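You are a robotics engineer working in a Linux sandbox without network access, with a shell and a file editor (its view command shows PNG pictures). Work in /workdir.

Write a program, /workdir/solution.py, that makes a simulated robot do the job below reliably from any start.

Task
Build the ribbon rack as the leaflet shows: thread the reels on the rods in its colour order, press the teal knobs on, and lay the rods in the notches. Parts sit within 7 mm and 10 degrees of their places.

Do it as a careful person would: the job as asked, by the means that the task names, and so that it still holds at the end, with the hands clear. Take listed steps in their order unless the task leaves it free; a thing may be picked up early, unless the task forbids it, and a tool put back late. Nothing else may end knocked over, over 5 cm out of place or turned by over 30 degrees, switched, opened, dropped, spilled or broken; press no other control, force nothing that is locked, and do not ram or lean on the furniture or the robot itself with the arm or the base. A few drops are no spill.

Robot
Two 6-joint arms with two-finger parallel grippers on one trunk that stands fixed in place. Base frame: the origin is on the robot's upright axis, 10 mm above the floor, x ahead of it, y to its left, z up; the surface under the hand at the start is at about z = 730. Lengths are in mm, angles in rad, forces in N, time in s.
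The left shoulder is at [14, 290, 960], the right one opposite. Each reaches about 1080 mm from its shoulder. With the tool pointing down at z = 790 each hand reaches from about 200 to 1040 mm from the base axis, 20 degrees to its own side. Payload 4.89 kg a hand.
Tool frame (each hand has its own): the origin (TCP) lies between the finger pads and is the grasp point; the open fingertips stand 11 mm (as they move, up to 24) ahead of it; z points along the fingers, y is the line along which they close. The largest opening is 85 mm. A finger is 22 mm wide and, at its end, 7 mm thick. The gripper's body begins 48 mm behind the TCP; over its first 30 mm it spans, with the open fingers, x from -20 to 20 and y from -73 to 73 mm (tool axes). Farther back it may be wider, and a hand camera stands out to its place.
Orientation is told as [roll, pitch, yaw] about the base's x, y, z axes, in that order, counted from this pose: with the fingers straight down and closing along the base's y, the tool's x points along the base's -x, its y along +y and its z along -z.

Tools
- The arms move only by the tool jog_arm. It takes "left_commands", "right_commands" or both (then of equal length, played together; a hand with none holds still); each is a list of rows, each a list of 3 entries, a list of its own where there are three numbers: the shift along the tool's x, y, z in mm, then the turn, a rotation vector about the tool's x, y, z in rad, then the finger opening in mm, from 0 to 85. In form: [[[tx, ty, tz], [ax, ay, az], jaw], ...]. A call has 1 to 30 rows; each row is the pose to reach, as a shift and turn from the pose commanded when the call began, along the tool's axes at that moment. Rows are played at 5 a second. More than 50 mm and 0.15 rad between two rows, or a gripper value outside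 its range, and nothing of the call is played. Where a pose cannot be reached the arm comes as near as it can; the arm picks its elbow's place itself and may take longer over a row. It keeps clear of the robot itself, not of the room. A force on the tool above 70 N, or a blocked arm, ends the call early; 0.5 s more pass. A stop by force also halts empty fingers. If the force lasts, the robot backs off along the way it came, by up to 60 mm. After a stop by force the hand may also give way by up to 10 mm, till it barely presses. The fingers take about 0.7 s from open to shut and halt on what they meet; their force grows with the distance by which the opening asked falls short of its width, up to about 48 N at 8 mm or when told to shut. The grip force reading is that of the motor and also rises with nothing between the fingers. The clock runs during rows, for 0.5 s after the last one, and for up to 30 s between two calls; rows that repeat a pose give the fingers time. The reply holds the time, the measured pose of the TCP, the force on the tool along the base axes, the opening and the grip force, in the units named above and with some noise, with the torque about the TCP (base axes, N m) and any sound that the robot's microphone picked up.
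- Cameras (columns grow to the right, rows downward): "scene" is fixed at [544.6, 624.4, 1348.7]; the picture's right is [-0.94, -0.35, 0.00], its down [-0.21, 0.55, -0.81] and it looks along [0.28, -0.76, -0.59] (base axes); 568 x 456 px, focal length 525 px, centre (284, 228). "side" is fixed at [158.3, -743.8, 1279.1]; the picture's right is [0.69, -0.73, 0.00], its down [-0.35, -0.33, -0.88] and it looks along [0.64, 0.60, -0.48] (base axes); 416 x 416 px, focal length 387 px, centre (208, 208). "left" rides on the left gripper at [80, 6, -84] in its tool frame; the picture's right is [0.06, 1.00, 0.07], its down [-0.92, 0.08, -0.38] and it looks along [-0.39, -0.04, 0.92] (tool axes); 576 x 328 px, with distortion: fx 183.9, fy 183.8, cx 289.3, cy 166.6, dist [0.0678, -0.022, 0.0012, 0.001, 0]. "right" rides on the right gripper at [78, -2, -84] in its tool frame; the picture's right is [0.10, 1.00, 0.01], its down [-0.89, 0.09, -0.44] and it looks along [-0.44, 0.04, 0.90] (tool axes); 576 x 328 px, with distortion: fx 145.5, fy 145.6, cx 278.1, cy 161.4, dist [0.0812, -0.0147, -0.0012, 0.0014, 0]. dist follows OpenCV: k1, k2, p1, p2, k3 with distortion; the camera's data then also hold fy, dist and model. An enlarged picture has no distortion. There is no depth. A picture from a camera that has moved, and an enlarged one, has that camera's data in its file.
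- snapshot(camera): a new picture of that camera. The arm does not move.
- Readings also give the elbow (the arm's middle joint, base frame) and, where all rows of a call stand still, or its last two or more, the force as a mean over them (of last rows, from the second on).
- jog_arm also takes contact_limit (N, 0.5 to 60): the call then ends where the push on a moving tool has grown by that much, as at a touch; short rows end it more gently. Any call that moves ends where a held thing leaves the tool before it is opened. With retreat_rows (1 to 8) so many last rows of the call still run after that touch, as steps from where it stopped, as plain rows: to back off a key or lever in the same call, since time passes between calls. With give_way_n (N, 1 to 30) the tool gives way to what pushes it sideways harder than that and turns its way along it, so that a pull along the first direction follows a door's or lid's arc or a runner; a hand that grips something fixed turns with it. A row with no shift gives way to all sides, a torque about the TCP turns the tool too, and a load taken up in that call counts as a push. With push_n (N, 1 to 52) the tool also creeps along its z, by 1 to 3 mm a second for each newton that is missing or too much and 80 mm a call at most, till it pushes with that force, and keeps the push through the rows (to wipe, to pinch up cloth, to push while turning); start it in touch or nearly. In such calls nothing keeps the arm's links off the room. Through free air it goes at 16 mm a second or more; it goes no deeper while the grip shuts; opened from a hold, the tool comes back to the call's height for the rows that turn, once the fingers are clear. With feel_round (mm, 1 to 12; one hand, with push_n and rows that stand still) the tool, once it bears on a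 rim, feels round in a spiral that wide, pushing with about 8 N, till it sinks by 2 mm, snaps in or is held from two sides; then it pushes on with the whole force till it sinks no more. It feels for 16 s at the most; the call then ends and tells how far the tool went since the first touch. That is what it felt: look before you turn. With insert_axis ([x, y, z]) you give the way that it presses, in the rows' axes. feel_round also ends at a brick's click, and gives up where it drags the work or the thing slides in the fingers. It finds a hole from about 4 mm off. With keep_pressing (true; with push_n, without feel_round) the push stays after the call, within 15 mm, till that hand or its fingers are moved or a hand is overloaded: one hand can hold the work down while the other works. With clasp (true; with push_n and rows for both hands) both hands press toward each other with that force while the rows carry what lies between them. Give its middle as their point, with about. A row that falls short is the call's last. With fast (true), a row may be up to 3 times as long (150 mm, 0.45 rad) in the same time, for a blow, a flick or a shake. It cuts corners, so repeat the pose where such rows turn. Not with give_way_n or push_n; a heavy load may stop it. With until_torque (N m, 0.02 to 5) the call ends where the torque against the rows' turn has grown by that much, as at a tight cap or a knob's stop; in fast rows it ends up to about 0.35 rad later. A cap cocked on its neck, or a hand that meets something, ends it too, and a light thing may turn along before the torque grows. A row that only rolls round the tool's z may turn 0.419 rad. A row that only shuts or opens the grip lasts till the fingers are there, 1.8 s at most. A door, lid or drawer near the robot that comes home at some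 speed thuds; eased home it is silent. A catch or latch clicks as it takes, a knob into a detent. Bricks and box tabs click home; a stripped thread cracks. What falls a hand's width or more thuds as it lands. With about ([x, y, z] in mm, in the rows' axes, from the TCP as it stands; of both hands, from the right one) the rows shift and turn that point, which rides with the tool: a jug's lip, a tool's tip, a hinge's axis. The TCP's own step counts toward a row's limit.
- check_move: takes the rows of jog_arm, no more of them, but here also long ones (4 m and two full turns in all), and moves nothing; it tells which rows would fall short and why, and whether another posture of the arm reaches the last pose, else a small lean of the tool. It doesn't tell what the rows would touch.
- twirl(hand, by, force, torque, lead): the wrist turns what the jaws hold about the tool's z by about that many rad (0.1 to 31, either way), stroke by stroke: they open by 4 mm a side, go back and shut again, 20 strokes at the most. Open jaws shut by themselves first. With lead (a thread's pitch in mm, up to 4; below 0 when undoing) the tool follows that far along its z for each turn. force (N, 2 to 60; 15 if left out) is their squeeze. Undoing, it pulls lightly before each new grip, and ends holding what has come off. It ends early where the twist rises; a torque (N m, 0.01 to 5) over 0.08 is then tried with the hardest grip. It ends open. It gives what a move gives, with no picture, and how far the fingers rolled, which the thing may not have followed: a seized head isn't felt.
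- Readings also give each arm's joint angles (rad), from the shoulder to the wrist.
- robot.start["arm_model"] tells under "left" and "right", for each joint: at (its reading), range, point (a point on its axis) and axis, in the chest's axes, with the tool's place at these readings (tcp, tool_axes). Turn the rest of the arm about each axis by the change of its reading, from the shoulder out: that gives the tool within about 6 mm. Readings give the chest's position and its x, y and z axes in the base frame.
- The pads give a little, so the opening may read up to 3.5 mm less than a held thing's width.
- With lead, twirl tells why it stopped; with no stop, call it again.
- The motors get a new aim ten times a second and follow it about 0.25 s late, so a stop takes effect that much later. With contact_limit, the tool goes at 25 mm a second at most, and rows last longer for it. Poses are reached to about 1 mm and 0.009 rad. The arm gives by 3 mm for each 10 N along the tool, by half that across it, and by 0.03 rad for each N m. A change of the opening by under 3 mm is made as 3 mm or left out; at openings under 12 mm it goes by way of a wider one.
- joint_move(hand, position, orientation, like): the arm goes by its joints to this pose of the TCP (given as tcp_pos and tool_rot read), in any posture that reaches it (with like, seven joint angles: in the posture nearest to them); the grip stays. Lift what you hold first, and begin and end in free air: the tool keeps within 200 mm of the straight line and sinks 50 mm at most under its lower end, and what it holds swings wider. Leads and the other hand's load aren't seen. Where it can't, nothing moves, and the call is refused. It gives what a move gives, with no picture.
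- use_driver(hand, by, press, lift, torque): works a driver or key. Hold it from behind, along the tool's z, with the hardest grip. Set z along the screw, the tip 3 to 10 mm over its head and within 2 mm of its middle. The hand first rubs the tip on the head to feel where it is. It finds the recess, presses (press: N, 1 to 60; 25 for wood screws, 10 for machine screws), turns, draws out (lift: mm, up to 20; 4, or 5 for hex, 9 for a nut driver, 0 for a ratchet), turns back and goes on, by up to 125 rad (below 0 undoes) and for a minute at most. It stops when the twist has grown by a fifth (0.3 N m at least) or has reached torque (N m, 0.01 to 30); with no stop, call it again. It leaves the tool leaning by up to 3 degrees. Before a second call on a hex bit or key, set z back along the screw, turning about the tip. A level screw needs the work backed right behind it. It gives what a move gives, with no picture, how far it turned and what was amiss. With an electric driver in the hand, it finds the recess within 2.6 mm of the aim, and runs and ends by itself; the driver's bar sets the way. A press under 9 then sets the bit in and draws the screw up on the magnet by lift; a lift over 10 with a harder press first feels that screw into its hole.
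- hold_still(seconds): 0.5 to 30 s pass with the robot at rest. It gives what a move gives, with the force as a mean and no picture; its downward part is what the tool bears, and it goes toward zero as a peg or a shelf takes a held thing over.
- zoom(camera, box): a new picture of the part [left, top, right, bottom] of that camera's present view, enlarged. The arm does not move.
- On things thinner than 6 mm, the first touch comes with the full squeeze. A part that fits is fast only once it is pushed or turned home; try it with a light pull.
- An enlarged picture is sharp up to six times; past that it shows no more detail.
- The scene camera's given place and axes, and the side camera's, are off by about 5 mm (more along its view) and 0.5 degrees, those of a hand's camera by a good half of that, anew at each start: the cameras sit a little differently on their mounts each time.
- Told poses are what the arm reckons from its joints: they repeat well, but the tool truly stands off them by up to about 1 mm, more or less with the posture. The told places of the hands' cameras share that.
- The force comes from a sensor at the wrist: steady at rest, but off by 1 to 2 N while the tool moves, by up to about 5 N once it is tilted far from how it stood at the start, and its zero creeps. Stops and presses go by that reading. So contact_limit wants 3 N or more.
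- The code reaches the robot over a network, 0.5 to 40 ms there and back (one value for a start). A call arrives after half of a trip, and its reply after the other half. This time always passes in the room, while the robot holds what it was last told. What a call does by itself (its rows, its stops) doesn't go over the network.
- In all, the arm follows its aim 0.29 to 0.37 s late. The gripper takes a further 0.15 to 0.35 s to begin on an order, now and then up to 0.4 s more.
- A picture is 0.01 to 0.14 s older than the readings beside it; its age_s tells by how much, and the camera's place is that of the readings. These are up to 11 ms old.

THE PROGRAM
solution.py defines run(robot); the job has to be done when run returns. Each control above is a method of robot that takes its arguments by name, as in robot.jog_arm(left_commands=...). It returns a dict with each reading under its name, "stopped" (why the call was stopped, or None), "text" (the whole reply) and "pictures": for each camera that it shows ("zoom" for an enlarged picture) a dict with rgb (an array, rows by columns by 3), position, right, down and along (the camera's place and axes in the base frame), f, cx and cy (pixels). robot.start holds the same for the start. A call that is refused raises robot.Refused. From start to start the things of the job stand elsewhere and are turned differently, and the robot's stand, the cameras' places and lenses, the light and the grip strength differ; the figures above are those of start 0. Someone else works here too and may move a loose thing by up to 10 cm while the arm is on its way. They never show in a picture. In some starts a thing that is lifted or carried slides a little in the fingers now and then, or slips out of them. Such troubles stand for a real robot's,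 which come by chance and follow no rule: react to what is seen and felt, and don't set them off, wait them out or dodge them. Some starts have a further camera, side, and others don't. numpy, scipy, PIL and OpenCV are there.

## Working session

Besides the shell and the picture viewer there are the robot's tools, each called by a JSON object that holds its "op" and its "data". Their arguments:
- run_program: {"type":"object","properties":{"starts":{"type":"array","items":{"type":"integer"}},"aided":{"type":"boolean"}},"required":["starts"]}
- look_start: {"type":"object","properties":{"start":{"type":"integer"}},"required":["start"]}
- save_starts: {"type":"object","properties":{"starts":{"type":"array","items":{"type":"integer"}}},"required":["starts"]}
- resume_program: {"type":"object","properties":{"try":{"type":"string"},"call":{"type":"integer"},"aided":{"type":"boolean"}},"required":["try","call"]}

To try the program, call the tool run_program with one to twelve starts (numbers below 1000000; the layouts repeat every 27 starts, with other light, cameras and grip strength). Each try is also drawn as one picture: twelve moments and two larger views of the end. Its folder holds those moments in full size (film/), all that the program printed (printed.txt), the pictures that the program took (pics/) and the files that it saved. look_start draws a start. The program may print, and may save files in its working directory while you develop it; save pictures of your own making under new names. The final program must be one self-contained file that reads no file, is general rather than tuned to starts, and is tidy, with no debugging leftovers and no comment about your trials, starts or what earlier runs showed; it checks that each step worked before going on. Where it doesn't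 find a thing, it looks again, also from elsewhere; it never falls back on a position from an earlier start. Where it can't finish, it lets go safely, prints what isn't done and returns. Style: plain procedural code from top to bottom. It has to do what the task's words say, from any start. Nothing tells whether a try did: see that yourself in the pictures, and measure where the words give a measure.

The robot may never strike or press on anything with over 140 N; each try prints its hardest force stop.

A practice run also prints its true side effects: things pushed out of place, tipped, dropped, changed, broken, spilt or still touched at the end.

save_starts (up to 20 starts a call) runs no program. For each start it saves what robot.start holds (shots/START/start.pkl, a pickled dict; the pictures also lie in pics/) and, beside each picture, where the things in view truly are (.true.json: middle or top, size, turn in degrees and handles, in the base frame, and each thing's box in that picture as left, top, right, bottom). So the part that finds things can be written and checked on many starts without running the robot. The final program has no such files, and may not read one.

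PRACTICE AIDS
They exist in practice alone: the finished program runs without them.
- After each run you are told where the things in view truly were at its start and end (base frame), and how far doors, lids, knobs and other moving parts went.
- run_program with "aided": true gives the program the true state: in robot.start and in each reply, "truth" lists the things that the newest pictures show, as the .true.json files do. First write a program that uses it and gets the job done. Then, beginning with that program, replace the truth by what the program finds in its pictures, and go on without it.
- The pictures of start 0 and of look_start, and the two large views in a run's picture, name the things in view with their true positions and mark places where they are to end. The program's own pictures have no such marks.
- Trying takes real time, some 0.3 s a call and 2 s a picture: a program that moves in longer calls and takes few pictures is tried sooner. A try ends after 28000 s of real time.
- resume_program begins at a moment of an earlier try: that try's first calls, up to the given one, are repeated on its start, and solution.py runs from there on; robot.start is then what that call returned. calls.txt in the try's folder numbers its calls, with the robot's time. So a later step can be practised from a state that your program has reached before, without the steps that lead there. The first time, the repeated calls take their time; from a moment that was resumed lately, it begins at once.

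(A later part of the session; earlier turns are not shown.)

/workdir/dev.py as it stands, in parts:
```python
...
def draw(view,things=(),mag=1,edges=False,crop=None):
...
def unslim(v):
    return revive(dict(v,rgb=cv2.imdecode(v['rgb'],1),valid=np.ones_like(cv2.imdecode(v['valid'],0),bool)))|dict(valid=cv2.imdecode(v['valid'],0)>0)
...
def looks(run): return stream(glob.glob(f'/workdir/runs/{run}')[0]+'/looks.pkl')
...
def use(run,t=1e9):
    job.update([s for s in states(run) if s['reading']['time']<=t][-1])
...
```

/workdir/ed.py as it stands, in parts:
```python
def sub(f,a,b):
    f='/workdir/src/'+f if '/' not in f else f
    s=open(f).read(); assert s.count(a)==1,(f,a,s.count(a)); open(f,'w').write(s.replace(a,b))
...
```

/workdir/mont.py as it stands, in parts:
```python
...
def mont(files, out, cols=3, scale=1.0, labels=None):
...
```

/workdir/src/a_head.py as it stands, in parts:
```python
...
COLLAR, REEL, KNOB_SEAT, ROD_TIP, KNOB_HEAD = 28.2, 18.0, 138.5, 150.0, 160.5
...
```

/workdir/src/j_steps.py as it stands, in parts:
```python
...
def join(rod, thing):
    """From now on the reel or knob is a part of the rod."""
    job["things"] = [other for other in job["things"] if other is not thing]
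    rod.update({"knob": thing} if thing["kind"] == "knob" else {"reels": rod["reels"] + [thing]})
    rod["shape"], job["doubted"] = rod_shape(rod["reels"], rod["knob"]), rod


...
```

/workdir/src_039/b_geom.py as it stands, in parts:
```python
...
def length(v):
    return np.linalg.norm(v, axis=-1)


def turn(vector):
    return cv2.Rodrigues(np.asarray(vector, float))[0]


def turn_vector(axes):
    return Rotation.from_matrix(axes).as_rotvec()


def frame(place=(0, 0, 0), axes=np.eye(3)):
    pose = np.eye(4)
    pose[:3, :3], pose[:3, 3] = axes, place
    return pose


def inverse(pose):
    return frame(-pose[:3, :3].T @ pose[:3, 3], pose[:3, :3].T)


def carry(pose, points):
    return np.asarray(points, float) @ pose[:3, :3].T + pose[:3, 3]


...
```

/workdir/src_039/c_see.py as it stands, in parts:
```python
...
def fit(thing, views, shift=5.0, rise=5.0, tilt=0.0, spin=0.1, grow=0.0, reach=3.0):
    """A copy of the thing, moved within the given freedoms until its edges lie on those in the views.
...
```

View /workdir/runs/043_start51/film.png

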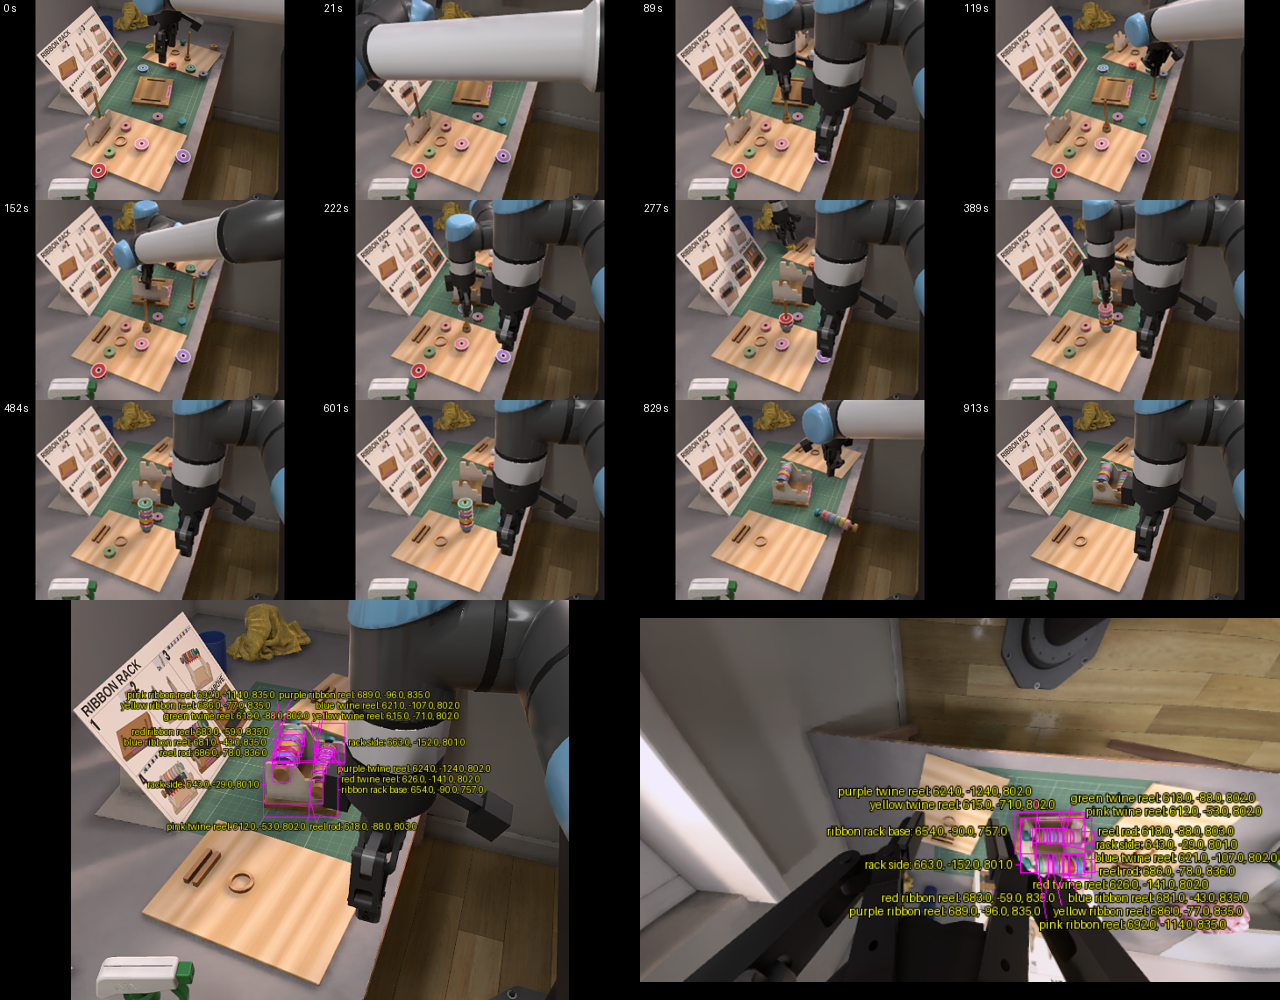

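```bash
cd /workdir; python lk.py 043_start51 787.5 797.6 805.2 817.5; cat lk.py
```

```text
from dev import *
# lk.py run time[:tag] ...
run=sys.argv[1]; use(run); L=looks(run); ims=[];labs=[]
for a in sys.argv[2:]:
    t,_,tag=a.partition(':')
    for l in L:
        if abs(l['time']-float(t))<0.3 and (tag in l['tag'] or tag in l['thing']['name']):
            v=unslim(l['view']); im=draw(v,[l['found']]); im[~v['valid']]=im[~v['valid']]//2+np.uint8([0,0,40])
            k=420/max(im.shape); ims.append(cv2.resize(im,None,fx=k,fy=k,interpolation=cv2.INTER_AREA if k<1 else cv2.INTER_CUBIC)); labs.append(f"{t} {l['tag']} {l['thing']['name']} {l['found']['match']:.2f}")
mont(ims,'v/a.png',3,labels=labs)
```

View /workdir/v/a.png

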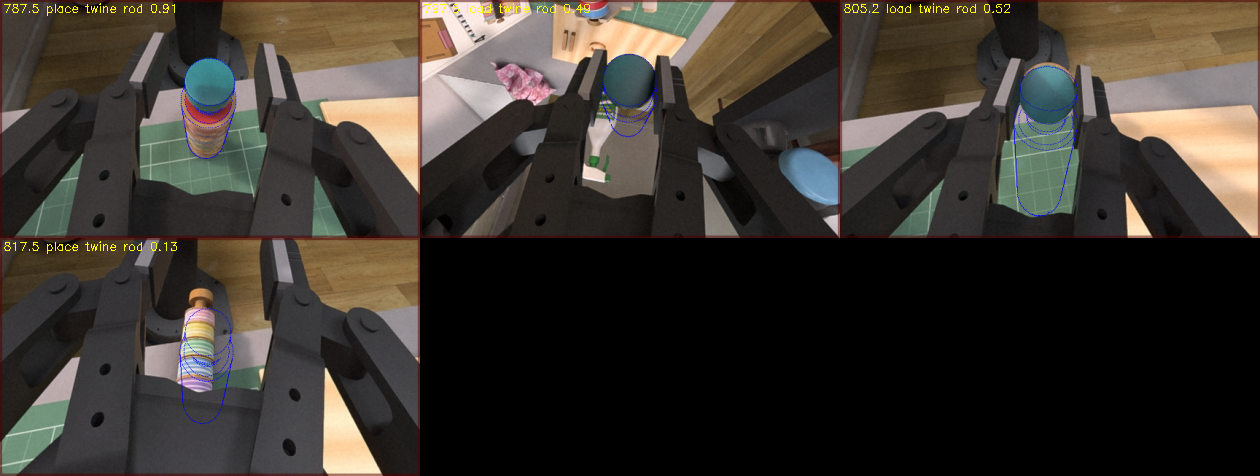

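```bash
cd /workdir && cat src/c_see.py; cat dev.py
```

```text
# ---------------------------------------------------------------- pictures

def told_camera(picture):
    axes = np.column_stack([picture["right"], picture["down"], picture["along"]])
    return frame(picture["position"], Rotation.from_matrix(axes).as_matrix())


def camera_of(view):
    return view["told"] @ job["camera_fix"][view["hand"]]


def project(view, points):
    local = carry(inverse(camera_of(view)), points)
    return local[..., :2] / np.maximum(local[..., 2:], 1e-3) * view["f"] + view["centre"]


def rays(view, pixels):
    local = np.concatenate([(pixels - view["centre"]) / view["f"], np.ones_like(pixels[..., :1])], axis=-1)
    return local @ camera_of(view)[:3, :3].T


def in_view(view, pixels):
    rows, columns = view["valid"].shape
    u, v = np.clip(pixels[..., 0], 0, columns - 1), np.clip(pixels[..., 1], 0, rows - 1)
    return view["valid"][v.astype(int), u.astype(int)]


def colours_at(view, points):
    pixels = project(view, points)
    pixels = np.round(pixels[in_view(view, pixels) & ~behind_others(view, points)]).astype(int)
    return view["rgb"][pixels[:, 1], pixels[:, 0]].astype(float)


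def has_finish(colours, finish):
    r, g, b = np.moveaxis(np.asarray(colours, float), -1, 0)
    return {"wood": (b < 0.88 * r) & (b < g) & (g < 1.03 * r), "pink": (r > 0.95 * g) & (b > 0.83 * g),
            "teal": (g > 1.2 * r) & (b > 0.8 * g) & (b < 1.25 * g), "print": r > 0.9 * g, "any": r >= 0}[finish]


def edge_key(pixels, angles):
    """Place and direction of an edge as one point, so that near means alike in both."""
    return np.column_stack([pixels, 4 * np.cos(2 * angles), 4 * np.sin(2 * angles)])


def make_view(hand, picture, valid=None):
    """A picture together with its colour edges, located to a fraction of a pixel."""
    rgb = picture["rgb"]
    valid = np.ones(rgb.shape[:2], bool) if valid is None else valid
    valid = ndimage.binary_erosion(valid, iterations=3)
    soft = np.log(cv2.GaussianBlur(rgb.astype(np.float32), (0, 0), 0.9) + 50)
    du, dv = (cv2.Scharr(soft, cv2.CV_32F, *order) / 32 for order in ((1, 0), (0, 1)))
    uu, uv, vv = (du * du).sum(2), (du * dv).sum(2), (dv * dv).sum(2)
    strength = np.sqrt((uu + vv + np.hypot(uu - vv, 2 * uv)) / 2)
    grain = max(0.012, 3.0 * np.percentile(strength[valid], 30))
    v, u = np.nonzero(valid & (strength > np.maximum(grain, 0.2 * cv2.dilate(strength, np.ones((7, 7))))))
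    across = np.arctan2(2 * uv[v, u], (uu - vv)[v, u]) / 2
    step = heading(across)[:, :2]
    pixels = np.column_stack([u, v]).astype(float)
    before, after = (ndimage.map_coordinates(strength, (pixels + k * step).T[::-1], order=1) for k in (-1, 1))
    peak = strength[v, u]
    crest = (peak > before) & (peak >= after) & (2 * peak - before - after > 0.12 * peak)
    pixels += step * ((after - before) / np.maximum(2 * (2 * peak - before - after), 1e-9))[:, None]
    pixels, angles = pixels[crest], across[crest] + np.pi / 2
    return {"hand": hand, "told": told_camera(picture), "f": picture["f"], "rgb": rgb, "valid": valid,
            "centre": np.array([picture["cx"], picture["cy"]]) - 0.5, "pixels": pixels, "angles": angles,
            "tree": cKDTree(edge_key(pixels, angles))}


def stitch(hand, tiles):
    """One wide view from enlarged pictures that were taken from the same place."""
    f = min(tile["f"] for tile in tiles)
    spans = np.array([[(np.array(corner) - [t["cx"], t["cy"]]) / t["f"] for corner in ((0, 0), t["rgb"].shape[1::-1])]
                      for t in tiles])
    centre = -spans.min((0, 1)) * f
    size = tuple((spans.max((0, 1)) * f + centre).astype(int))
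    total, weight = np.zeros(size[::-1] + (3,), np.float32), np.zeros(size[::-1], np.float32)
    for tile in tiles:
        k = f / tile["f"]
        warp = np.array([[k, 0, centre[0] - 0.5 - k * (tile["cx"] - 0.5)], [0, k, centre[1] - 0.5 - k * (tile["cy"] - 0.5)]])
        inner = np.pad(np.ones(np.array(tile["rgb"].shape[:2]) - 4, np.uint8), 2)
        share = cv2.warpAffine(cv2.distanceTransform(inner, cv2.DIST_L1, 3), warp, size)
        image = cv2.warpAffine(tile["rgb"].astype(np.float32), warp, size, flags=cv2.INTER_CUBIC)
        both = (share > 0.5) & (weight > 0.5)
        if both.any():
            image *= np.median((total[both].sum(1) / weight[both] + 1) / (image[both].sum(1) + 1))
        total += image * share[..., None]
        weight += share
    rgb = np.clip(total / np.maximum(weight, 1e-3)[..., None], 0, None).astype(np.uint16)
    return make_view(hand, dict(tiles[0], rgb=rgb, f=f, cx=centre[0], cy=centre[1]), weight > 0.5)


# ---------------------------------------------------------------- fitting shapes to edges

def new_thing(kind):
    size = np.full(3, 1.0 if kind == "leaflet" else job["scale"])
    return {"kind": kind, "name": kind, "shape": SHAPES[kind], "pose": None, "size": size, "match": 0.0}


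def points_of(thing, points):
    return carry(thing["pose"], np.asarray(points) * thing["size"])


def own_points(thing, points):
    return carry(inverse(thing["pose"]), points) / thing["size"]


def outline_of(thing):
    if "outline" not in thing["shape"]:
        thing["shape"]["outline"] = shape_edges(thing["shape"], 6)[0]
    return points_of(thing, thing["shape"]["outline"])


def middle_of(thing):
    points = own_points(thing, outline_of(thing))
    return points_of(thing, (points.min(0) + points.max(0)) / 2)


def rod_shape(reels, knob):
    """The shape of a rod with reels, which have some play, and perhaps the knob on it. Its core is what has none."""
    radius, top = reels[0]["shape"]["drums"][0][0], COLLAR + REEL * len(reels)
    stack, rims = [(radius, COLLAR, top)], [(radius, COLLAR), (radius, top), (radius - 3.05, top), (9.45, top)]
    drums, circles = SHAPES["rod"]["drums"], SHAPES["rod"]["circles"]
    core = {"drums": [(4.9, top, 147.5)], "circles": circles[-1:], "pitch": 1}
    if knob:
        drums = drums[:-1] + [(radius, low + KNOB_SEAT, high + KNOB_SEAT) for radius, low, high in SHAPES["knob"]["drums"]]
        circles = circles[:-1] + [(radius, z + KNOB_SEAT) for radius, z in SHAPES["knob"]["circles"]]
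        core = {"drums": drums, "bulk": stack, "circles": circles, "pitch": 2}
    return {"drums": drums + stack, "circles": circles + rims, "pitch": 2.5, "play": 0.4, "core": core,
            "body": "any", "finish": "teal" if knob else "any", "spots": rectangle(-5, 5, -5, 5, KNOB_SEAT + 25)}


def distance_to(thing, points):
    return solid_distance(thing["shape"], own_points(thing, points)) * thing["size"][0]


def without(view, things):
    """The view less the parts that these things cover."""
    valid = view["valid"].astype(np.uint8)
    for thing in things:
        if thing["pose"] is not None:
            points = outline_of(thing)
            points = points[carry(inverse(camera_of(view)), points)[:, 2] > 20]
            if len(points):
                cv2.fillConvexPoly(valid, cv2.convexHull(project(view, points).astype(np.int32)), 0)
    return dict(view, valid=valid > 0)


def among_others(view, thing, extra=()):
    """The view, knowing of the other things that may hide parts of this one."""
    eye, middle = camera_of(view)[:3, 3], middle_of(thing)
    shares = np.linspace(0, 1, 20)
    sight, girth = eye + np.outer(shares, middle - eye), shares * length(outline_of(thing) - middle).max() + 20
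    others = [other for other in placed_things([thing["name"]]) if other["kind"] != "board"] + list(extra)
    return dict(view, others=[other for other in others if (distance_to(other, sight) < girth).any()])


def behind_others(view, points):
    eye = camera_of(view)[:3, 3]
    hidden, ranges = np.zeros(len(points), bool), length(eye - points)
    for other in view.get("others", ()):
        open_rays, along = np.nonzero(~hidden)[0], np.full(len(points), 3.0)
        for _ in range(16):
            if len(open_rays):
                gaps = distance_to(other, (points + (eye - points) * (along / ranges)[:, None])[open_rays])
                hidden[open_rays] = gaps < 0.2
                along[open_rays] += np.maximum(gaps, 2)
                open_rays = np.nonzero(~hidden & (along < ranges))[0]
    return hidden


def colour_of(thing, views, spots):
    colours = np.vstack([colours_at(view, points_of(thing, spots)) for view in views])
    return np.median(colours, axis=0) if len(colours) else np.zeros(3)


def tint(colour):
    """A colour without its brightness."""
    logs = np.log(np.asarray(colour, float) + 10)
    return logs - logs.mean(-1, keepdims=True)


def reel_tint(reel, views):
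    """The tint of a reel's label as it would be in white light, judged against the bare card round its hole."""
    hub = 7.7 * heading(np.arange(25.0)) + 8.8 * Z
    tints = [tint(colour_of(reel, [view], reel["shape"]["spots"])) - tint(colour_of(reel, [view], hub))
             for view in views if own_points(reel, camera_of(view)[:3, 3])[2] > 30]
    return np.median(tints or [np.zeros(3)], axis=0) + tint(CARD[reel["kind"]])


def visible_edges(thing, view):
    """The edge points of a thing that a view should show, in the frame of its shape."""
    eye = own_points(thing, camera_of(view)[:3, 3])
    points, ways = shape_edges(thing["shape"], thing["shape"]["pitch"], eye)
    keep = in_view(view, project(view, points_of(thing, points))) & (length(np.cross(ways, unit(eye - points))) > 0.15)
    keep[keep] = ~hidden_by(thing["shape"], points[keep], eye)
    keep[keep] = ~behind_others(view, points_of(thing, points[keep]))
    return points[keep], ways[keep]


def match_edges(view, points, ways):
    """For each edge point: the normal of the sight plane through the nearest like edge, and its distance off it."""
    pixels = project(view, points)
    run = project(view, points + 0.1 * ways) - pixels
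    angles = np.arctan2(run[:, 1], run[:, 0])
    eye = camera_of(view)[:3, 3]
    if not len(view["pixels"]):
        return np.zeros_like(points), np.zeros(len(points)), np.full(len(points), 1e3), np.ones(len(points))
    _, nearest = view["tree"].query(edge_key(pixels, angles))
    normals = unit(np.cross(rays(view, view["pixels"][nearest]), ways))
    off = ((points - eye) * normals).sum(1)
    pixel = (points - eye) @ camera_of(view)[:3, 2] / view["f"]
    apart = np.maximum(np.abs(off), (length(view["pixels"][nearest] - pixels) - 1) * pixel)
    apart[np.abs(np.sin(view["angles"][nearest] - angles)) > 0.4] = 1e3
    return normals, off, apart, pixel


def fit(thing, views, shift=5.0, rise=5.0, tilt=0.0, spin=0.1, grow=0.0, reach=3.0):
    """A copy of the thing, moved within the given freedoms until its edges lie on those in the views.

    Its "match" is the share of its edges that were found.
    """
    thing = dict(thing, match=0.0)
    stiffness = np.diag(1 / np.maximum([shift, shift, rise, tilt, tilt, spin, grow], 1e-5) ** 2)
    moved, rounds = np.zeros(7), int(5 + 3 * np.log(reach))
    fewest = 0.3 * len(shape_edges(thing["shape"], thing["shape"]["pitch"])[0])
    for count in range(rounds):
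        if count in (0, rounds - 4):
            edges = [(view, *visible_edges(thing, view)) for view in views]
            edges = [entry for entry in edges if len(entry[1]) >= 20]
            views = [entry[0] for entry in edges]
            if not edges:
                return dict(thing, match=0.0)
        place, axes = thing["pose"][:3, 3], thing["pose"][:3, :3]
        normal, pull, hits = stiffness.copy(), -stiffness @ moved, []
        for view, points, ways in edges:
            arms = points_of(thing, points) - place
            normals, off, apart, pixel = match_edges(view, place + arms, ways @ axes.T)
            fine = 0.5 * pixel + (0.15 if len(views) == 1 else 0.35) + thing["shape"].get("play", 0)
            weight = 0.2 / fine ** 2 / (1 + (apart / np.maximum(reach * 0.65 ** count, fine)) ** 2) ** 2
            rows = np.column_stack([normals, np.cross(arms, normals), (arms * normals).sum(1)])
            normal += rows.T @ (rows * weight[:, None])
            pull -= rows.T @ (weight * off)
            hits.append(apart < 1.3 * fine)
        step = np.linalg.solve(normal, pull)
        moved += step
        hits = np.concatenate(hits)
        thing.update(pose=frame(place + step[:3], turn(step[3:6]) @ axes),
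                     size=thing["size"] * (1 + step[6]), match=hits.sum() / max(len(hits) + 8, fewest))
    return thing
import glob,pickle,json,time,sys
for _f in sorted(glob.glob('/workdir/src/[a-y]_*.py')): exec(compile(open(_f).read(),_f,'exec'))
from mont import mont
from tr import truth,start
np.set_printoptions(precision=2,suppress=True,linewidth=200)
job.update(camera_fix={h:np.eye(4) for h in HANDS},scale=0.96,table=732.,things=[],held={},tried=[])
def note(*a): print(*[round(float(x), 2) if isinstance(x, (float, np.floating)) else x for x in a])
def dump(*a): pass
def draw(view,things=(),mag=1,edges=False,crop=None):
    im=np.clip(view['rgb'],0,255).astype(np.uint8)[:,:,::-1].copy()
    im=cv2.resize(im,None,fx=mag,fy=mag,interpolation=cv2.INTER_CUBIC)
    def dot(px,c):
        for u,v in np.round((px+0.5)*mag-0.5).astype(int):
            if 0<=v<im.shape[0] and 0<=u<im.shape[1]: im[v,u]=c
    if edges: dot(view['pixels'],(0,255,0))
    for t in things:
        if t['pose'] is None: continue
        p,w=visible_edges(dict(t,shape=dict(t['shape'],pitch=t['shape']['pitch']/3)),view); dot(project(view,points_of(t,p)),(255,0,0))
    if crop is not None:
        c=(project(view,crop[0])+0.5)*mag; im=cv2.getRectSubPix(im,(crop[1],crop[1]),(float(round(c[0]))+.5,float(round(c[1]))+.5))
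    return im
def revive(v):
    T=v['told']; w=make_view(v['hand'],dict(rgb=v['rgb'],f=v['f'],cx=v['centre'][0]+.5,cy=v['centre'][1]+.5,position=T[:3,3],right=T[:3,0],down=T[:3,1],along=T[:3,2]),ndimage.binary_dilation(v['valid'],iterations=3))
    return dict(w,valid=v['valid'])
def load_survey(s):
    f=sorted(glob.glob(f'/workdir/runs/*_start{s}/survey.pkl'))[-1]
    D=pickle.load(open(f,'rb'))
    job.update(camera_fix={h:np.eye(4) for h in HANDS},scale=0.96,table=732.,things=[])
    if isinstance(D,list): return dict(views=[stitch(h,d[h]) for d in D for h in HANDS],trios=[])
    D['views']=[revive(v) for v in D['views']]; job['mount']=D['mount']; job['reading']=D['reading']
    return D
def nearest_truth(s,t):
    m=middle_of(t); b=min(truth(s),key=lambda q:length(np.array(q['centre'])-m)); d=length(np.array(b['centre'])-m)
    return f"{t['match']:.2f}:{b['name'].split()[-1][:2]}{d:.0f}" if d<30 else f"{t['match']:.2f}@{m[0]:.0f},{m[1]:.0f},{m[2]:.0f}"
def unslim(v):
    return revive(dict(v,rgb=cv2.imdecode(v['rgb'],1),valid=np.ones_like(cv2.imdecode(v['valid'],0),bool)))|dict(valid=cv2.imdecode(v['valid'],0)>0)
def stream(f):
    out=[]
    with open(f,'rb') as h:
        while True:
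            try: out.append(pickle.load(h))
            except Exception: return out
def looks(run): return stream(glob.glob(f'/workdir/runs/{run}')[0]+'/looks.pkl')
def states(run): return stream(glob.glob(f'/workdir/runs/{run}')[0]+'/states.pkl')
def use(run,t=1e9):
    job.update([s for s in states(run) if s['reading']['time']<=t][-1])
def draw_hits(v,t,mag=1):
    im=draw(v,[],mag); p,w=visible_edges(t,v); P=points_of(t,p)
    if len(p):
        n,off,apart,px=match_edges(v,P,w@t['pose'][:3,:3].T); ok=apart<1.3*(.5*px+.15+t['shape'].get('play',0))
        for q,o in zip(((project(v,P)+.5)*mag).astype(int),ok): cv2.circle(im,q.tolist(),1,(0,255,0) if o else (0,0,255),-1)
    return im
def ld(run,k):
    D=pickle.load(open(f'/workdir/runs/{run}/{k if isinstance(k,str) else "tour%d"%k}.pkl','rb')); job.update(D['job']); return [unslim(v) for v in D['views']]
```

```bash
cd /workdir && for r in runs/040* runs/041*; do echo "== $r"; awk '/STEP lay_rod/{p=1} p' $r/log.txt | grep -E "take|width|load" | head -8 | cut -c1-120; done; echo; for r in runs/03[0789]_* runs/041_* runs/028_*; do grep -m1 width $r/log.txt | awk '{printf "%s ", $5}'; done | tr ' ' '\n' | sort -n | tr '\n' ' '
```

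```text
== runs/040_start96
 779.7 take twine rod right 13.24 [575.32  -7.85 739.59] 0.0 -85.0
 807.1 take twine rod left 13.33 [576.34  -6.43 740.04] 0.56 -85.0
 839.9 take twine rod right 14.33 [576.24  -6.68 740.41] 0.42 -75.0
 853.9   width 30.8 31.39 17.2 [ 0.49 -0.33  0.37]
 861.1   load twine rod 0.84 [-0.55  0.63  0.59] [-0.03  0.12 -0.15]
== runs/041_start100
 674.0 take ribbon rod right 12.06 [ 590.6  -127.51  734.46] 0.0 -55.0
 688.8   width 30.8 31.17 91.9 [ 0.36  0.36 -0.06]
 695.6   load ribbon rod 0.5 [0.15 0.24 0.49] [ 0.02 -0.07  0.03]
 706.8 take twine rod left 11.88 [711.34 176.27 742.45] 0.0 -55.0
 723.3   width 30.8 31.17 90.5 [-0.22 -0.2   0.47]
 730.8   load twine rod 0.8 [ 0.39 -0.4   1.15] [0.04 0.07 0.07]
== runs/041_start101
 680.8 take ribbon rod left 12.31 [793.36  -0.29 738.3 ] 0.0 -55.0
 696.8   width 30.3 30.77 28.8 [-0.14 -0.13 -0.04]
 703.9   load ribbon rod 0.48 [0.22 0.05 0.79] [0.04 0.04 0.06]
 715.3 take twine rod left 12.08 [678.37 136.23 746.41] 0.0 -55.0
 728.3   width 30.3 30.77 33.1 [-0.21  0.11  0.09]
 735.4   load twine rod 0.53 [0.2  0.23 0.94] [0.02 0.28 0.03]
== runs/041_start15
 651.2 take ribbon rod left 11.87 [661.52 121.12 747.59] 0.0 -55.0
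 665.9   width 31.2 31.39 45.6 [0.35 0.68 0.11]
 672.7   load ribbon rod 0.51 [0.27 0.08 0.83] [-0.03 -0.07 -0.04]
 684.1 take twine rod right 11.57 [574.98   1.13 739.83] 0.0 -55.0
 700.5   width 30.8 31.39 45.8 [-0.65 -0.29 -0.04]
 707.1   load twine rod 0.49 [-0.19 -0.2   0.36] [0.02 0.08 0.03]
== runs/041_start51
 736.7 take ribbon rod right 12.76 [608.42 111.95 756.  ] 0.0 -55.0
 749.1   width 30.1 30.52 19.0 [-0.39  0.18 -0.38]
 756.6   load ribbon rod 0.3 [-0.33  0.07  0.  ] [0.06 0.75 0.08]
 768.6 take twine rod right 12.44 [491.25 -56.2  746.74] 0.0 -55.0
 782.4   width 30.4 30.52 19.3 [-0.23  0.06  0.42]
 789.5   load twine rod 0.39 [6.88 0.12 3.53] [-0.02  1.13 -0.02]
 822.8   load twine rod 0.46 [ 0.72 -0.79  5.43] [-0.05  0.01  0.47]
 855.4 take twine rod right 14.27 [374.22  51.3  766.92] 89.51 63.0
== runs/041_start73
 708.8 take ribbon rod left 11.82 [686.65 167.22 741.27] 0.0 -55.0
 723.7   width 30.9 31.23 32.3 [ 0.76  0.33 -0.63]
 731.0   load ribbon rod 0.66 [0.24 0.11 1.19] [-0.01  0.01 -0.04]
 742.2 take twine rod left 11.78 [562.05  79.28 732.66] 0.0 -55.0
 755.3   width 30.9 31.23 31.8 [-0.45  0.16 -0.44]
 763.0   load twine rod 0.76 [-0.1  -0.46  0.51] [0.07 0.14 0.12]
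== runs/041_start76
 709.1 take ribbon rod right 16.94 [612.6  169.67 749.16] 0.0 70.0
 720.1   width 29.9 30.67 35.7 [-0.18  0.21 -0.15]
 726.6   load ribbon rod 0.74 [-0.26 -0.16 -0.1 ] [ 0.11 -1.01 -0.3 ]
 737.0 take twine rod right 14.45 [593.06  -7.32 741.38] 0.0 -70.0
 747.0   width 30.4 30.67 35.8 [-0.   -0.75  0.27]
 757.2   load twine rod 0.84 [-0.13  0.35  1.12] [-0.02  0.18 -0.09]
== runs/041_start91
 694.6 take ribbon rod left 12.78 [624.75 152.6  738.78] 0.0 -70.0
 708.8   width 31.6 32.01 65.3 [0.01 0.01 0.23]
 719.1   load ribbon rod 0.9 [-0.39  0.46 -0.1 ] [ 0.01 -0.23  0.03]
 729.3 take twine rod right 17.59 [639.99 -40.96 739.39] 0.0 85.0
 748.2   width 31.6 32.01 51.5 [ 0.07 -0.53 -0.12]
 754.9   load twine rod 0.72 [-2.15 -1.18  8.24] [ 0.06 -1.81 -0.43]
 764.4   load twine rod 0.69 [-0.09 -0.02  0.33] [ 0.   -0.04 -0.02]
 771.3   load twine rod 0.69 [-0.07 -0.01  0.39] [-0.    0.2   0.01]
== runs/041_start92
 649.4 take ribbon rod left 12.14 [495.64  23.59 736.5 ] 0.0 -63.0
 660.6   width 30.8 31.26 52.3 [-0.36 -0.01 -0.38]
 668.2   load ribbon rod 0.82 [0.19 0.03 1.19] [0.05 0.28 0.07]
 678.4 take twine rod left 14.37 [ 607.81 -144.44  744.96] 0.0 63.0
 690.3   width 30.8 31.26 51.9 [0.29 0.15 0.04]
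 697.2   load twine rod 0.77 [ 0.54 -0.77 -0.05] [-0.01 -0.95  0.02]
== runs/041_start96
 702.5 take ribbon rod left 11.88 [664.02 120.11 747.88] 0.0 -55.0
 717.4   width 30.8 31.38 25.9 [-0.11  0.77  0.48]
 724.2   load ribbon rod 0.66 [ 0.17 -0.15  1.15] [0.05 0.07 0.12]
 735.7 take twine rod right 11.57 [574.83  -8.62 739.88] 0.0 -55.0
 752.5   width 30.8 31.38 24.9 [ 0.12 -0.54 -0.04]
 758.9   load twine rod 0.61 [5.55 1.58 9.93] [-0.32  0.99 -0.5 ]
== runs/041_start97
 691.3 take ribbon rod right 12.69 [ 607.6  -198.92  745.15] 0.0 -55.0
 705.0   width 30.1 30.67 48.1 [-0.09 -0.31 -0.1 ]
 727.2 take ribbon rod right 12.74 [ 609.23 -198.9   746.27] 0.4 -55.0
 746.2   width 30.1 30.67 45.3 [-0.45  0.04 -0.59]
 753.3   load ribbon rod 0.49 [0.09 0.21 0.49] [-0.04  0.17 -0.06]
 764.8 take twine rod left 12.28 [489.24  48.04 737.99] 0.0 -55.0
 781.6   width 30.4 30.67 45.2 [ 0.03 -0.58 -0.28]
 789.4   load twine rod 0.62 [0.14 0.4  0.78] [ 0.01  0.1  -0.  ]
== runs/041_start98
 682.1 take ribbon rod left 12.68 [673.52 134.27 732.52] 0.0 -55.0
 697.2   width 30.0 30.32 39.5 [-0.85  0.37  0.69]
 703.8   load ribbon rod 0.46 [-0.14 -0.15  0.46] [0.13 0.31 0.19]
 715.4 take twine rod right 12.42 [ 597.92 -200.86  740.81] 0.0 -55.0
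 730.8   width 30.0 30.32 40.6 [ 0.08  0.27 -0.49]
 738.2   load twine rod 0.65 [ 0.11 -0.19  0.93] [-0.05  0.25 -0.07]
== runs/041_start99
 655.9 take ribbon rod left 12.9 [573.98  41.78 746.38] 0.0 -55.0
 671.6   width 29.6 29.89 21.6 [-0.65 -0.01  0.09]
 696.6 take ribbon rod left 12.96 [577.43  38.23 747.54] 0.44 -55.0
 720.7   width 29.6 29.89 21.3 [ 0.15 -0.34 -0.59]
 727.9   load ribbon rod 0.64 [-0.28  0.42  5.72] [-0.1   0.93 -0.1 ]
 736.1   load ribbon rod 0.56 [-0.07  0.33 -0.52] [-0.08 -0.02 -0.1 ]
 746.2 take twine rod left 12.89 [631.26 167.36 747.39] 0.28 -55.0
 758.4   width 29.3 29.89 20.9 [ 0.01 -0.19  0.15]

19.9 20.3 21.3 21.6 21.8 22.1 22.5 25.7 26.2 27.9 31.5 31.7 32.7 32.7 32.8 32.8 33.0 33.8 34.4 36.6 37.2 37.6 37.7 37.7 38.7 39.4 39.5 43.5 43.9 45.0 45.4 46.0 46.0 46.5 47.2 47.2 50.6 51.7 52.1 53.8 53.9 54.0 55.5 56.6 56.9 62.0 62.5 62.9 67.4 71.6 71.9 72.0 73.6 73.8 75.9 77.0 79.3 83.4 83.9 84.4 85.0 85.7 87.0 89.8 91.2 93.2 94.0 95.2 96.1 96.6 
```

```bash
cd /workdir && grep -n "def best_fit" -A22 src/d_find.py; grep -n "def rough_fit" -A22 src/d_find.py; grep -n "def fit_core" -A22 src/*.py
```

```text
89:def best_fit(guesses, views, **freedoms):
90-    return max((fit(guess, views, **freedoms) for guess in guesses), key=lambda thing: thing["match"])
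91-
92-
93-def fit_core(thing, view, slides, **freedoms):
94-    """A loaded rod, set right by the wood and the knob alone, which may have slid so far within the reels."""
95-    if "core" not in thing["shape"]:
96-        return thing
97-    guesses = [dict(thing, shape=thing["shape"]["core"], pose=thing["pose"] @ frame(slide * Z)) for slide in slides]
98-    core = best_fit(guesses, [view], reach=1.5, **freedoms)
99-    note("  core", core["match"], (core["pose"] - thing["pose"])[:3, 3])  # dbg
100-    return dict(thing, pose=core["pose"]) if core["match"] > 0.35 else thing
101-
102-
103-def nearest_views(thing, views, share=0.5, count=6):
104-    """The nearest views that take in such a share of the thing, not mostly hidden, and of a reel one of its faces."""
105-    outline, middle = outline_of(thing), middle_of(thing)
106-    if thing["kind"] in CARD:
107-        views = [view for view in views if abs(unit(camera_of(view)[:3, 3] - middle) @ thing["pose"][:3, 2]) > 0.25]
108-    showing = (among_others(view, thing) for view in sorted(views, key=lambda view: length(camera_of(view)[:3, 3] - middle))
109-               if in_view(view, project(view, outline)).mean() > share)
110-    return list(itertools.islice((view for view in showing if behind_others(view, outline).mean() < 1.15 - share), count))
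111-
155:def rough_fit(guess, views):
156-    views = nearest_views(guess, views, count=3)
157-    thing = fit(guess, views, reach=5, shift=15, rise=15, tilt=0.2)
158-    return dict(thing, match=thing["match"] * (1 if looks_right(thing, views) else 0.5))
159-
160-
161-def search(thing, views, floors, count, fallen=False, area=WHOLE_TABLE):
162-    """Copies of the thing fitted wherever the views may show it on one of the floors, the best first."""
163-    voters = [without(view, [other for other in placed_things() if other["kind"] in ("side", "rod") and not fallen]) for view in views]
164-    slopes = [edge_slopes(view, thing["shape"].get("body", thing["shape"]["finish"])) for view in voters]
165-    votes, found = [], []
166-    for rest, floor in itertools.product(resting_poses(thing, fallen), floors):
167-        turns = {"board": np.arange(0, 360, 2), "leaflet": np.arange(-40, 40, 1.5)}.get(thing["kind"], np.arange(0, 360, 4))
168-        if "loops" not in thing["shape"] and abs(rest[2, 2]) > 0.99:
169-            turns = [0.0]
170-        votes += likely_poses(dict(thing, pose=shifted(rest, floor * Z)), voters, slopes, area, np.radians(turns), count + 30)
171-    guesses = (dict(thing, pose=pose) for _, pose in sorted(votes, key=lambda vote: -vote[0])[:250])
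172-    guesses = (guess for guess in guesses if not any(overlaps(guess, other) for other in placed_things([thing["name"]])))
173-    if fallen:
174-        guesses = sorted((rough_fit(guess, views) for guess in guesses), key=lambda guess: -guess["match"])
175-    for guess in guesses:
176-        if not any(overlaps(guess, other) for other in found if other["match"] > 0.75):
177-            found.append(settle_guess(guess, views))
src/d_find.py:93:def fit_core(thing, view, slides, **freedoms):
src/d_find.py-94-    """A loaded rod, set right by the wood and the knob alone, which may have slid so far within the reels."""
src/d_find.py-95-    if "core" not in thing["shape"]:
src/d_find.py-96-        return thing
src/d_find.py-97-    guesses = [dict(thing, shape=thing["shape"]["core"], pose=thing["pose"] @ frame(slide * Z)) for slide in slides]
src/d_find.py-98-    core = best_fit(guesses, [view], reach=1.5, **freedoms)
src/d_find.py-99-    note("  core", core["match"], (core["pose"] - thing["pose"])[:3, 3])  # dbg
src/d_find.py-100-    return dict(thing, pose=core["pose"]) if core["match"] > 0.35 else thing
src/d_find.py-101-
src/d_find.py-102-
src/d_find.py-103-def nearest_views(thing, views, share=0.5, count=6):
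src/d_find.py-104-    """The nearest views that take in such a share of the thing, not mostly hidden, and of a reel one of its faces."""
src/d_find.py-105-    outline, middle = outline_of(thing), middle_of(thing)
src/d_find.py-106-    if thing["kind"] in CARD:
src/d_find.py-107-        views = [view for view in views if abs(unit(camera_of(view)[:3, 3] - middle) @ thing["pose"][:3, 2]) > 0.25]
src/d_find.py-108-    showing = (among_others(view, thing) for view in sorted(views, key=lambda view: length(camera_of(view)[:3, 3] - middle))
src/d_find.py-109-               if in_view(view, project(view, outline)).mean() > share)
src/d_find.py-110-    return list(itertools.islice((view for view in showing if behind_others(view, outline).mean() < 1.15 - share), count))
src/d_find.py-111-
src/d_find.py-112-
src/d_find.py-113-def order_shown(rod, view):
src/d_find.py-114-    """How well the colours along a loaded rod's flank agree with those of its reels, from -1 to 1."""
src/d_find.py-115-    eye, radius = own_points(rod, camera_of(view)[:3, 3]), rod["reels"][0]["shape"]["drums"][0][0]
```

```bash
cd /workdir && cat > e24.py <<'E'
from ed import *
sub('c_see.py', '''    fewest = 0.3 * len(''', '''    fewest = thing["shape"].get("least_seen", 0.3) * len(''')
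E
cat ed.py; cp -r src src_043; python e24.py
cat > t46.py <<'E'
from dev import *
def test(run,times,lean):
    use(run); L=looks(run)
    first=None
    for l in L:
        if l['tag']=='load' and any(abs(l['time']-t)<.3 for t in times):
            v=unslim(l['view']); T=l['tool']
            v['others']=l['view'].get('others',())
            if first is None: first=inverse(T)@l['thing']['pose']
            pivot=carry(first,l['thing']['size']*KNOB_HEAD*Z)
            for ls in (0.3,0.1):
                th=dict(l['thing'],shape=dict(l['thing']['shape'],least_seen=ls))
                out=[]
                for a in np.arange(-1,1,.08):
                    g=dict(th,pose=T@frame(pivot,turn(a*Y))@frame(-pivot)@first)
                    f=fit(g,[v],shift=3,rise=3,tilt=.05)
                    rel=inverse(T)@f['pose']
                    ang=turn_vector((rel@inverse(first))[:3,:3])[1]
                    out.append((f['match'],a,ang,length(carry(rel,th['size']*KNOB_HEAD*Z)-pivot),f))
                out.sort(key=lambda o:-o[0])
                print(run,l['time'],ls,' | '.join('%.2f a%.2f>%.2f d%.0f'%o[:4] for o in out[:6]))
            im=draw(v,[out[0][4]]); ims.append(im)
ims=[]
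test('043_start51',[797.6,805.2],70)
test('042_start51',[795.5],70)
test('041_start51',[756.6],55)
test('041_start51',[789.5,822.8],55)
mont([cv2.resize(i,None,fx=560/max(i.shape),fy=560/max(i.shape)) for i in ims],'v/a.png',3)
E
python t46.py
```

```text
def sub(f,a,b):
    f='/workdir/src/'+f if '/' not in f else f
    s=open(f).read(); assert s.count(a)==1,(f,a,s.count(a)); open(f,'w').write(s.replace(a,b))
def redef(f,name,new):
    import re
    f='/workdir/src/'+f
    s=open(f).read(); m=re.search(r'^def %s\(.*?(?=\n\n\n|\n\Z)'%name,s,re.S|re.M); assert m,name
    if new: s=s[:m.start()]+new.strip('\n')+s[m.end():]
    else: s=s[:m.start()-3]+s[m.end():]
    open(f,'w').write(s)
043_start51 797.6 0.3 0.43 a0.12>0.14 d2 | 0.41 a0.20>0.21 d2 | 0.39 a-1.00>-0.99 d3 | 0.38 a-0.84>-0.83 d3 | 0.38 a-0.28>-0.28 d1 | 0.37 a0.04>0.05 d2
043_start51 797.6 0.1 0.83 a0.44>0.45 d2 | 0.73 a0.52>0.52 d2 | 0.65 a0.28>0.30 d2 | 0.65 a0.36>0.37 d2 | 0.64 a0.60>0.60 d1 | 0.50 a0.20>0.21 d2
043_start51 805.2 0.3 0.44 a-0.36>-0.34 d3 | 0.43 a0.92>0.93 d2 | 0.42 a-0.28>-0.29 d1 | 0.41 a-0.20>-0.21 d1 | 0.40 a0.76>0.77 d2 | 0.40 a0.04>0.05 d2
043_start51 805.2 0.1 0.82 a0.52>0.53 d2 | 0.67 a0.44>0.45 d1 | 0.65 a0.60>0.62 d2 | 0.57 a0.68>0.69 d2 | 0.53 a0.76>0.77 d2 | 0.48 a0.28>0.29 d1
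042_start51 795.5 0.3 0.88 a0.04>0.04 d1 | 0.83 a-0.04>-0.01 d3 | 0.82 a0.12>0.12 d2 | 0.60 a0.20>0.19 d2 | 0.52 a-0.20>-0.20 d0 | 0.52 a-0.28>-0.29 d1
042_start51 795.5 0.1 0.88 a0.04>0.04 d1 | 0.83 a-0.04>-0.01 d3 | 0.82 a0.12>0.12 d2 | 0.82 a0.28>0.30 d1 | 0.78 a0.52>0.52 d1 | 0.76 a0.44>0.45 d1
041_start51 756.6 0.3 0.52 a0.44>0.44 d2 | 0.40 a-0.60>-0.59 d4 | 0.39 a0.76>0.78 d2 | 0.38 a0.36>0.38 d0 | 0.37 a-0.68>-0.67 d3 | 0.36 a0.84>0.85 d2
041_start51 756.6 0.1 0.84 a0.44>0.44 d2 | 0.70 a0.36>0.38 d0 | 0.59 a0.28>0.30 d2 | 0.50 a0.04>0.05 d3 | 0.50 a0.52>0.52 d2 | 0.43 a-0.04>-0.03 d3
041_start51 789.5 0.3 0.87 a0.76>0.75 d2 | 0.79 a0.68>0.69 d2 | 0.63 a0.60>0.59 d2 | 0.58 a0.84>0.85 d3 | 0.52 a0.52>0.53 d2 | 0.47 a0.92>0.92 d1
041_start51 789.5 0.1 0.87 a0.76>0.75 d2 | 0.81 a0.20>0.21 d2 | 0.79 a0.68>0.69 d2 | 0.74 a0.44>0.45 d2 | 0.74 a0.28>0.28 d2 | 0.69 a0.36>0.37 d1
041_start51 822.8 0.3 0.90 a0.68>0.69 d2 | 0.75 a0.60>0.61 d2 | 0.62 a0.76>0.77 d3 | 0.48 a-0.20>-0.21 d2 | 0.48 a-0.52>-0.50 d2 | 0.47 a-0.28>-0.28 d2
041_start51 822.8 0.1 0.90 a0.68>0.69 d2 | 0.81 a0.20>0.22 d2 | 0.75 a0.60>0.61 d2 | 0.73 a0.28>0.29 d2 | 0.68 a0.36>0.37 d1 | 0.64 a0.52>0.51 d2
```

View /workdir/v/a.png

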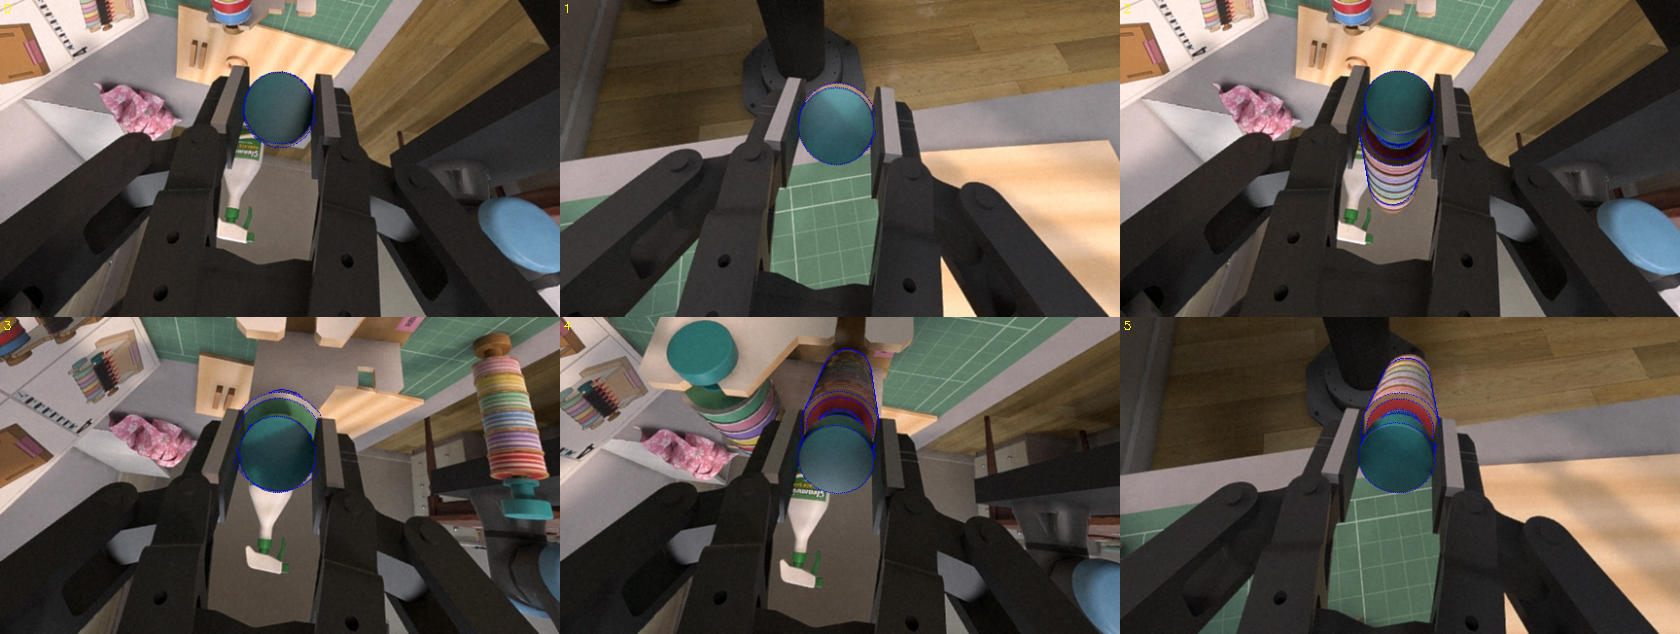

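```bash
cd /workdir && sed -i 's/for ls in (0.3,0.1)/for ls in (0.13,0.15)/' t46.py && python t46.py | cut -c1-150; cat runs/03[0789]_*/log.txt runs/041_*/log.txt | grep " down " | sed 's/[][]/ /g' | awk '{print int($5)}' | sort -n | uniq -c
```

```text
043_start51 797.6 0.13 0.78 a0.44>0.45 d2 | 0.66 a0.52>0.52 d2 | 0.65 a0.28>0.30 d2 | 0.62 a0.36>0.37 d2 | 0.61 a0.60>0.60 d1 | 0.50 a0.20>0.21 d2
043_start51 797.6 0.15 0.68 a0.44>0.45 d2 | 0.65 a0.28>0.30 d2 | 0.57 a0.52>0.52 d2 | 0.54 a0.36>0.37 d2 | 0.53 a0.60>0.60 d1 | 0.50 a0.20>0.21 d2
043_start51 805.2 0.13 0.71 a0.52>0.53 d2 | 0.61 a0.60>0.62 d2 | 0.60 a0.44>0.45 d1 | 0.57 a0.68>0.69 d2 | 0.53 a0.76>0.77 d2 | 0.48 a0.28>0.29 d1
043_start51 805.2 0.15 0.61 a0.52>0.53 d2 | 0.57 a0.68>0.69 d2 | 0.53 a0.76>0.77 d2 | 0.53 a0.60>0.62 d2 | 0.52 a0.44>0.45 d1 | 0.48 a0.28>0.29 d1
042_start51 795.5 0.13 0.88 a0.04>0.04 d1 | 0.83 a-0.04>-0.01 d3 | 0.82 a0.12>0.12 d2 | 0.82 a0.28>0.30 d1 | 0.77 a0.52>0.52 d1 | 0.66 a0.44>0.45 d1
042_start51 795.5 0.15 0.88 a0.04>0.04 d1 | 0.83 a-0.04>-0.01 d3 | 0.82 a0.12>0.12 d2 | 0.82 a0.28>0.30 d1 | 0.67 a0.52>0.52 d1 | 0.65 a0.20>0.19 d2
041_start51 756.6 0.13 0.84 a0.44>0.44 d2 | 0.70 a0.36>0.38 d0 | 0.59 a0.28>0.30 d2 | 0.50 a0.04>0.05 d3 | 0.50 a0.52>0.52 d2 | 0.43 a-0.04>-0.03 d3
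041_start51 756.6 0.15 0.84 a0.44>0.44 d2 | 0.70 a0.36>0.38 d0 | 0.59 a0.28>0.30 d2 | 0.50 a0.04>0.05 d3 | 0.50 a0.52>0.52 d2 | 0.43 a-0.04>-0.03 d3
041_start51 789.5 0.13 0.87 a0.76>0.75 d2 | 0.81 a0.20>0.21 d2 | 0.79 a0.68>0.69 d2 | 0.74 a0.44>0.45 d2 | 0.66 a0.36>0.37 d1 | 0.65 a0.60>0.59 d2
041_start51 789.5 0.15 0.87 a0.76>0.75 d2 | 0.79 a0.68>0.69 d2 | 0.74 a0.44>0.45 d2 | 0.71 a0.20>0.21 d2 | 0.65 a0.60>0.59 d2 | 0.64 a0.52>0.53 d2
041_start51 822.8 0.13 0.90 a0.68>0.69 d2 | 0.81 a0.20>0.22 d2 | 0.75 a0.60>0.61 d2 | 0.65 a0.36>0.37 d1 | 0.64 a0.52>0.51 d2 | 0.63 a0.44>0.46 d1
041_start51 822.8 0.15 0.90 a0.68>0.69 d2 | 0.75 a0.60>0.61 d2 | 0.71 a0.20>0.22 d2 | 0.64 a0.52>0.51 d2 | 0.63 a0.44>0.46 d1 | 0.62 a0.76>0.77 d3
      1 -10
      2 -9
      1 -8
      1 -7
      3 -6
      1 -5
      2 -4
      7 -3
      4 -2
     31 -1
     80 0
      2 1
      2 2
      1 4
```

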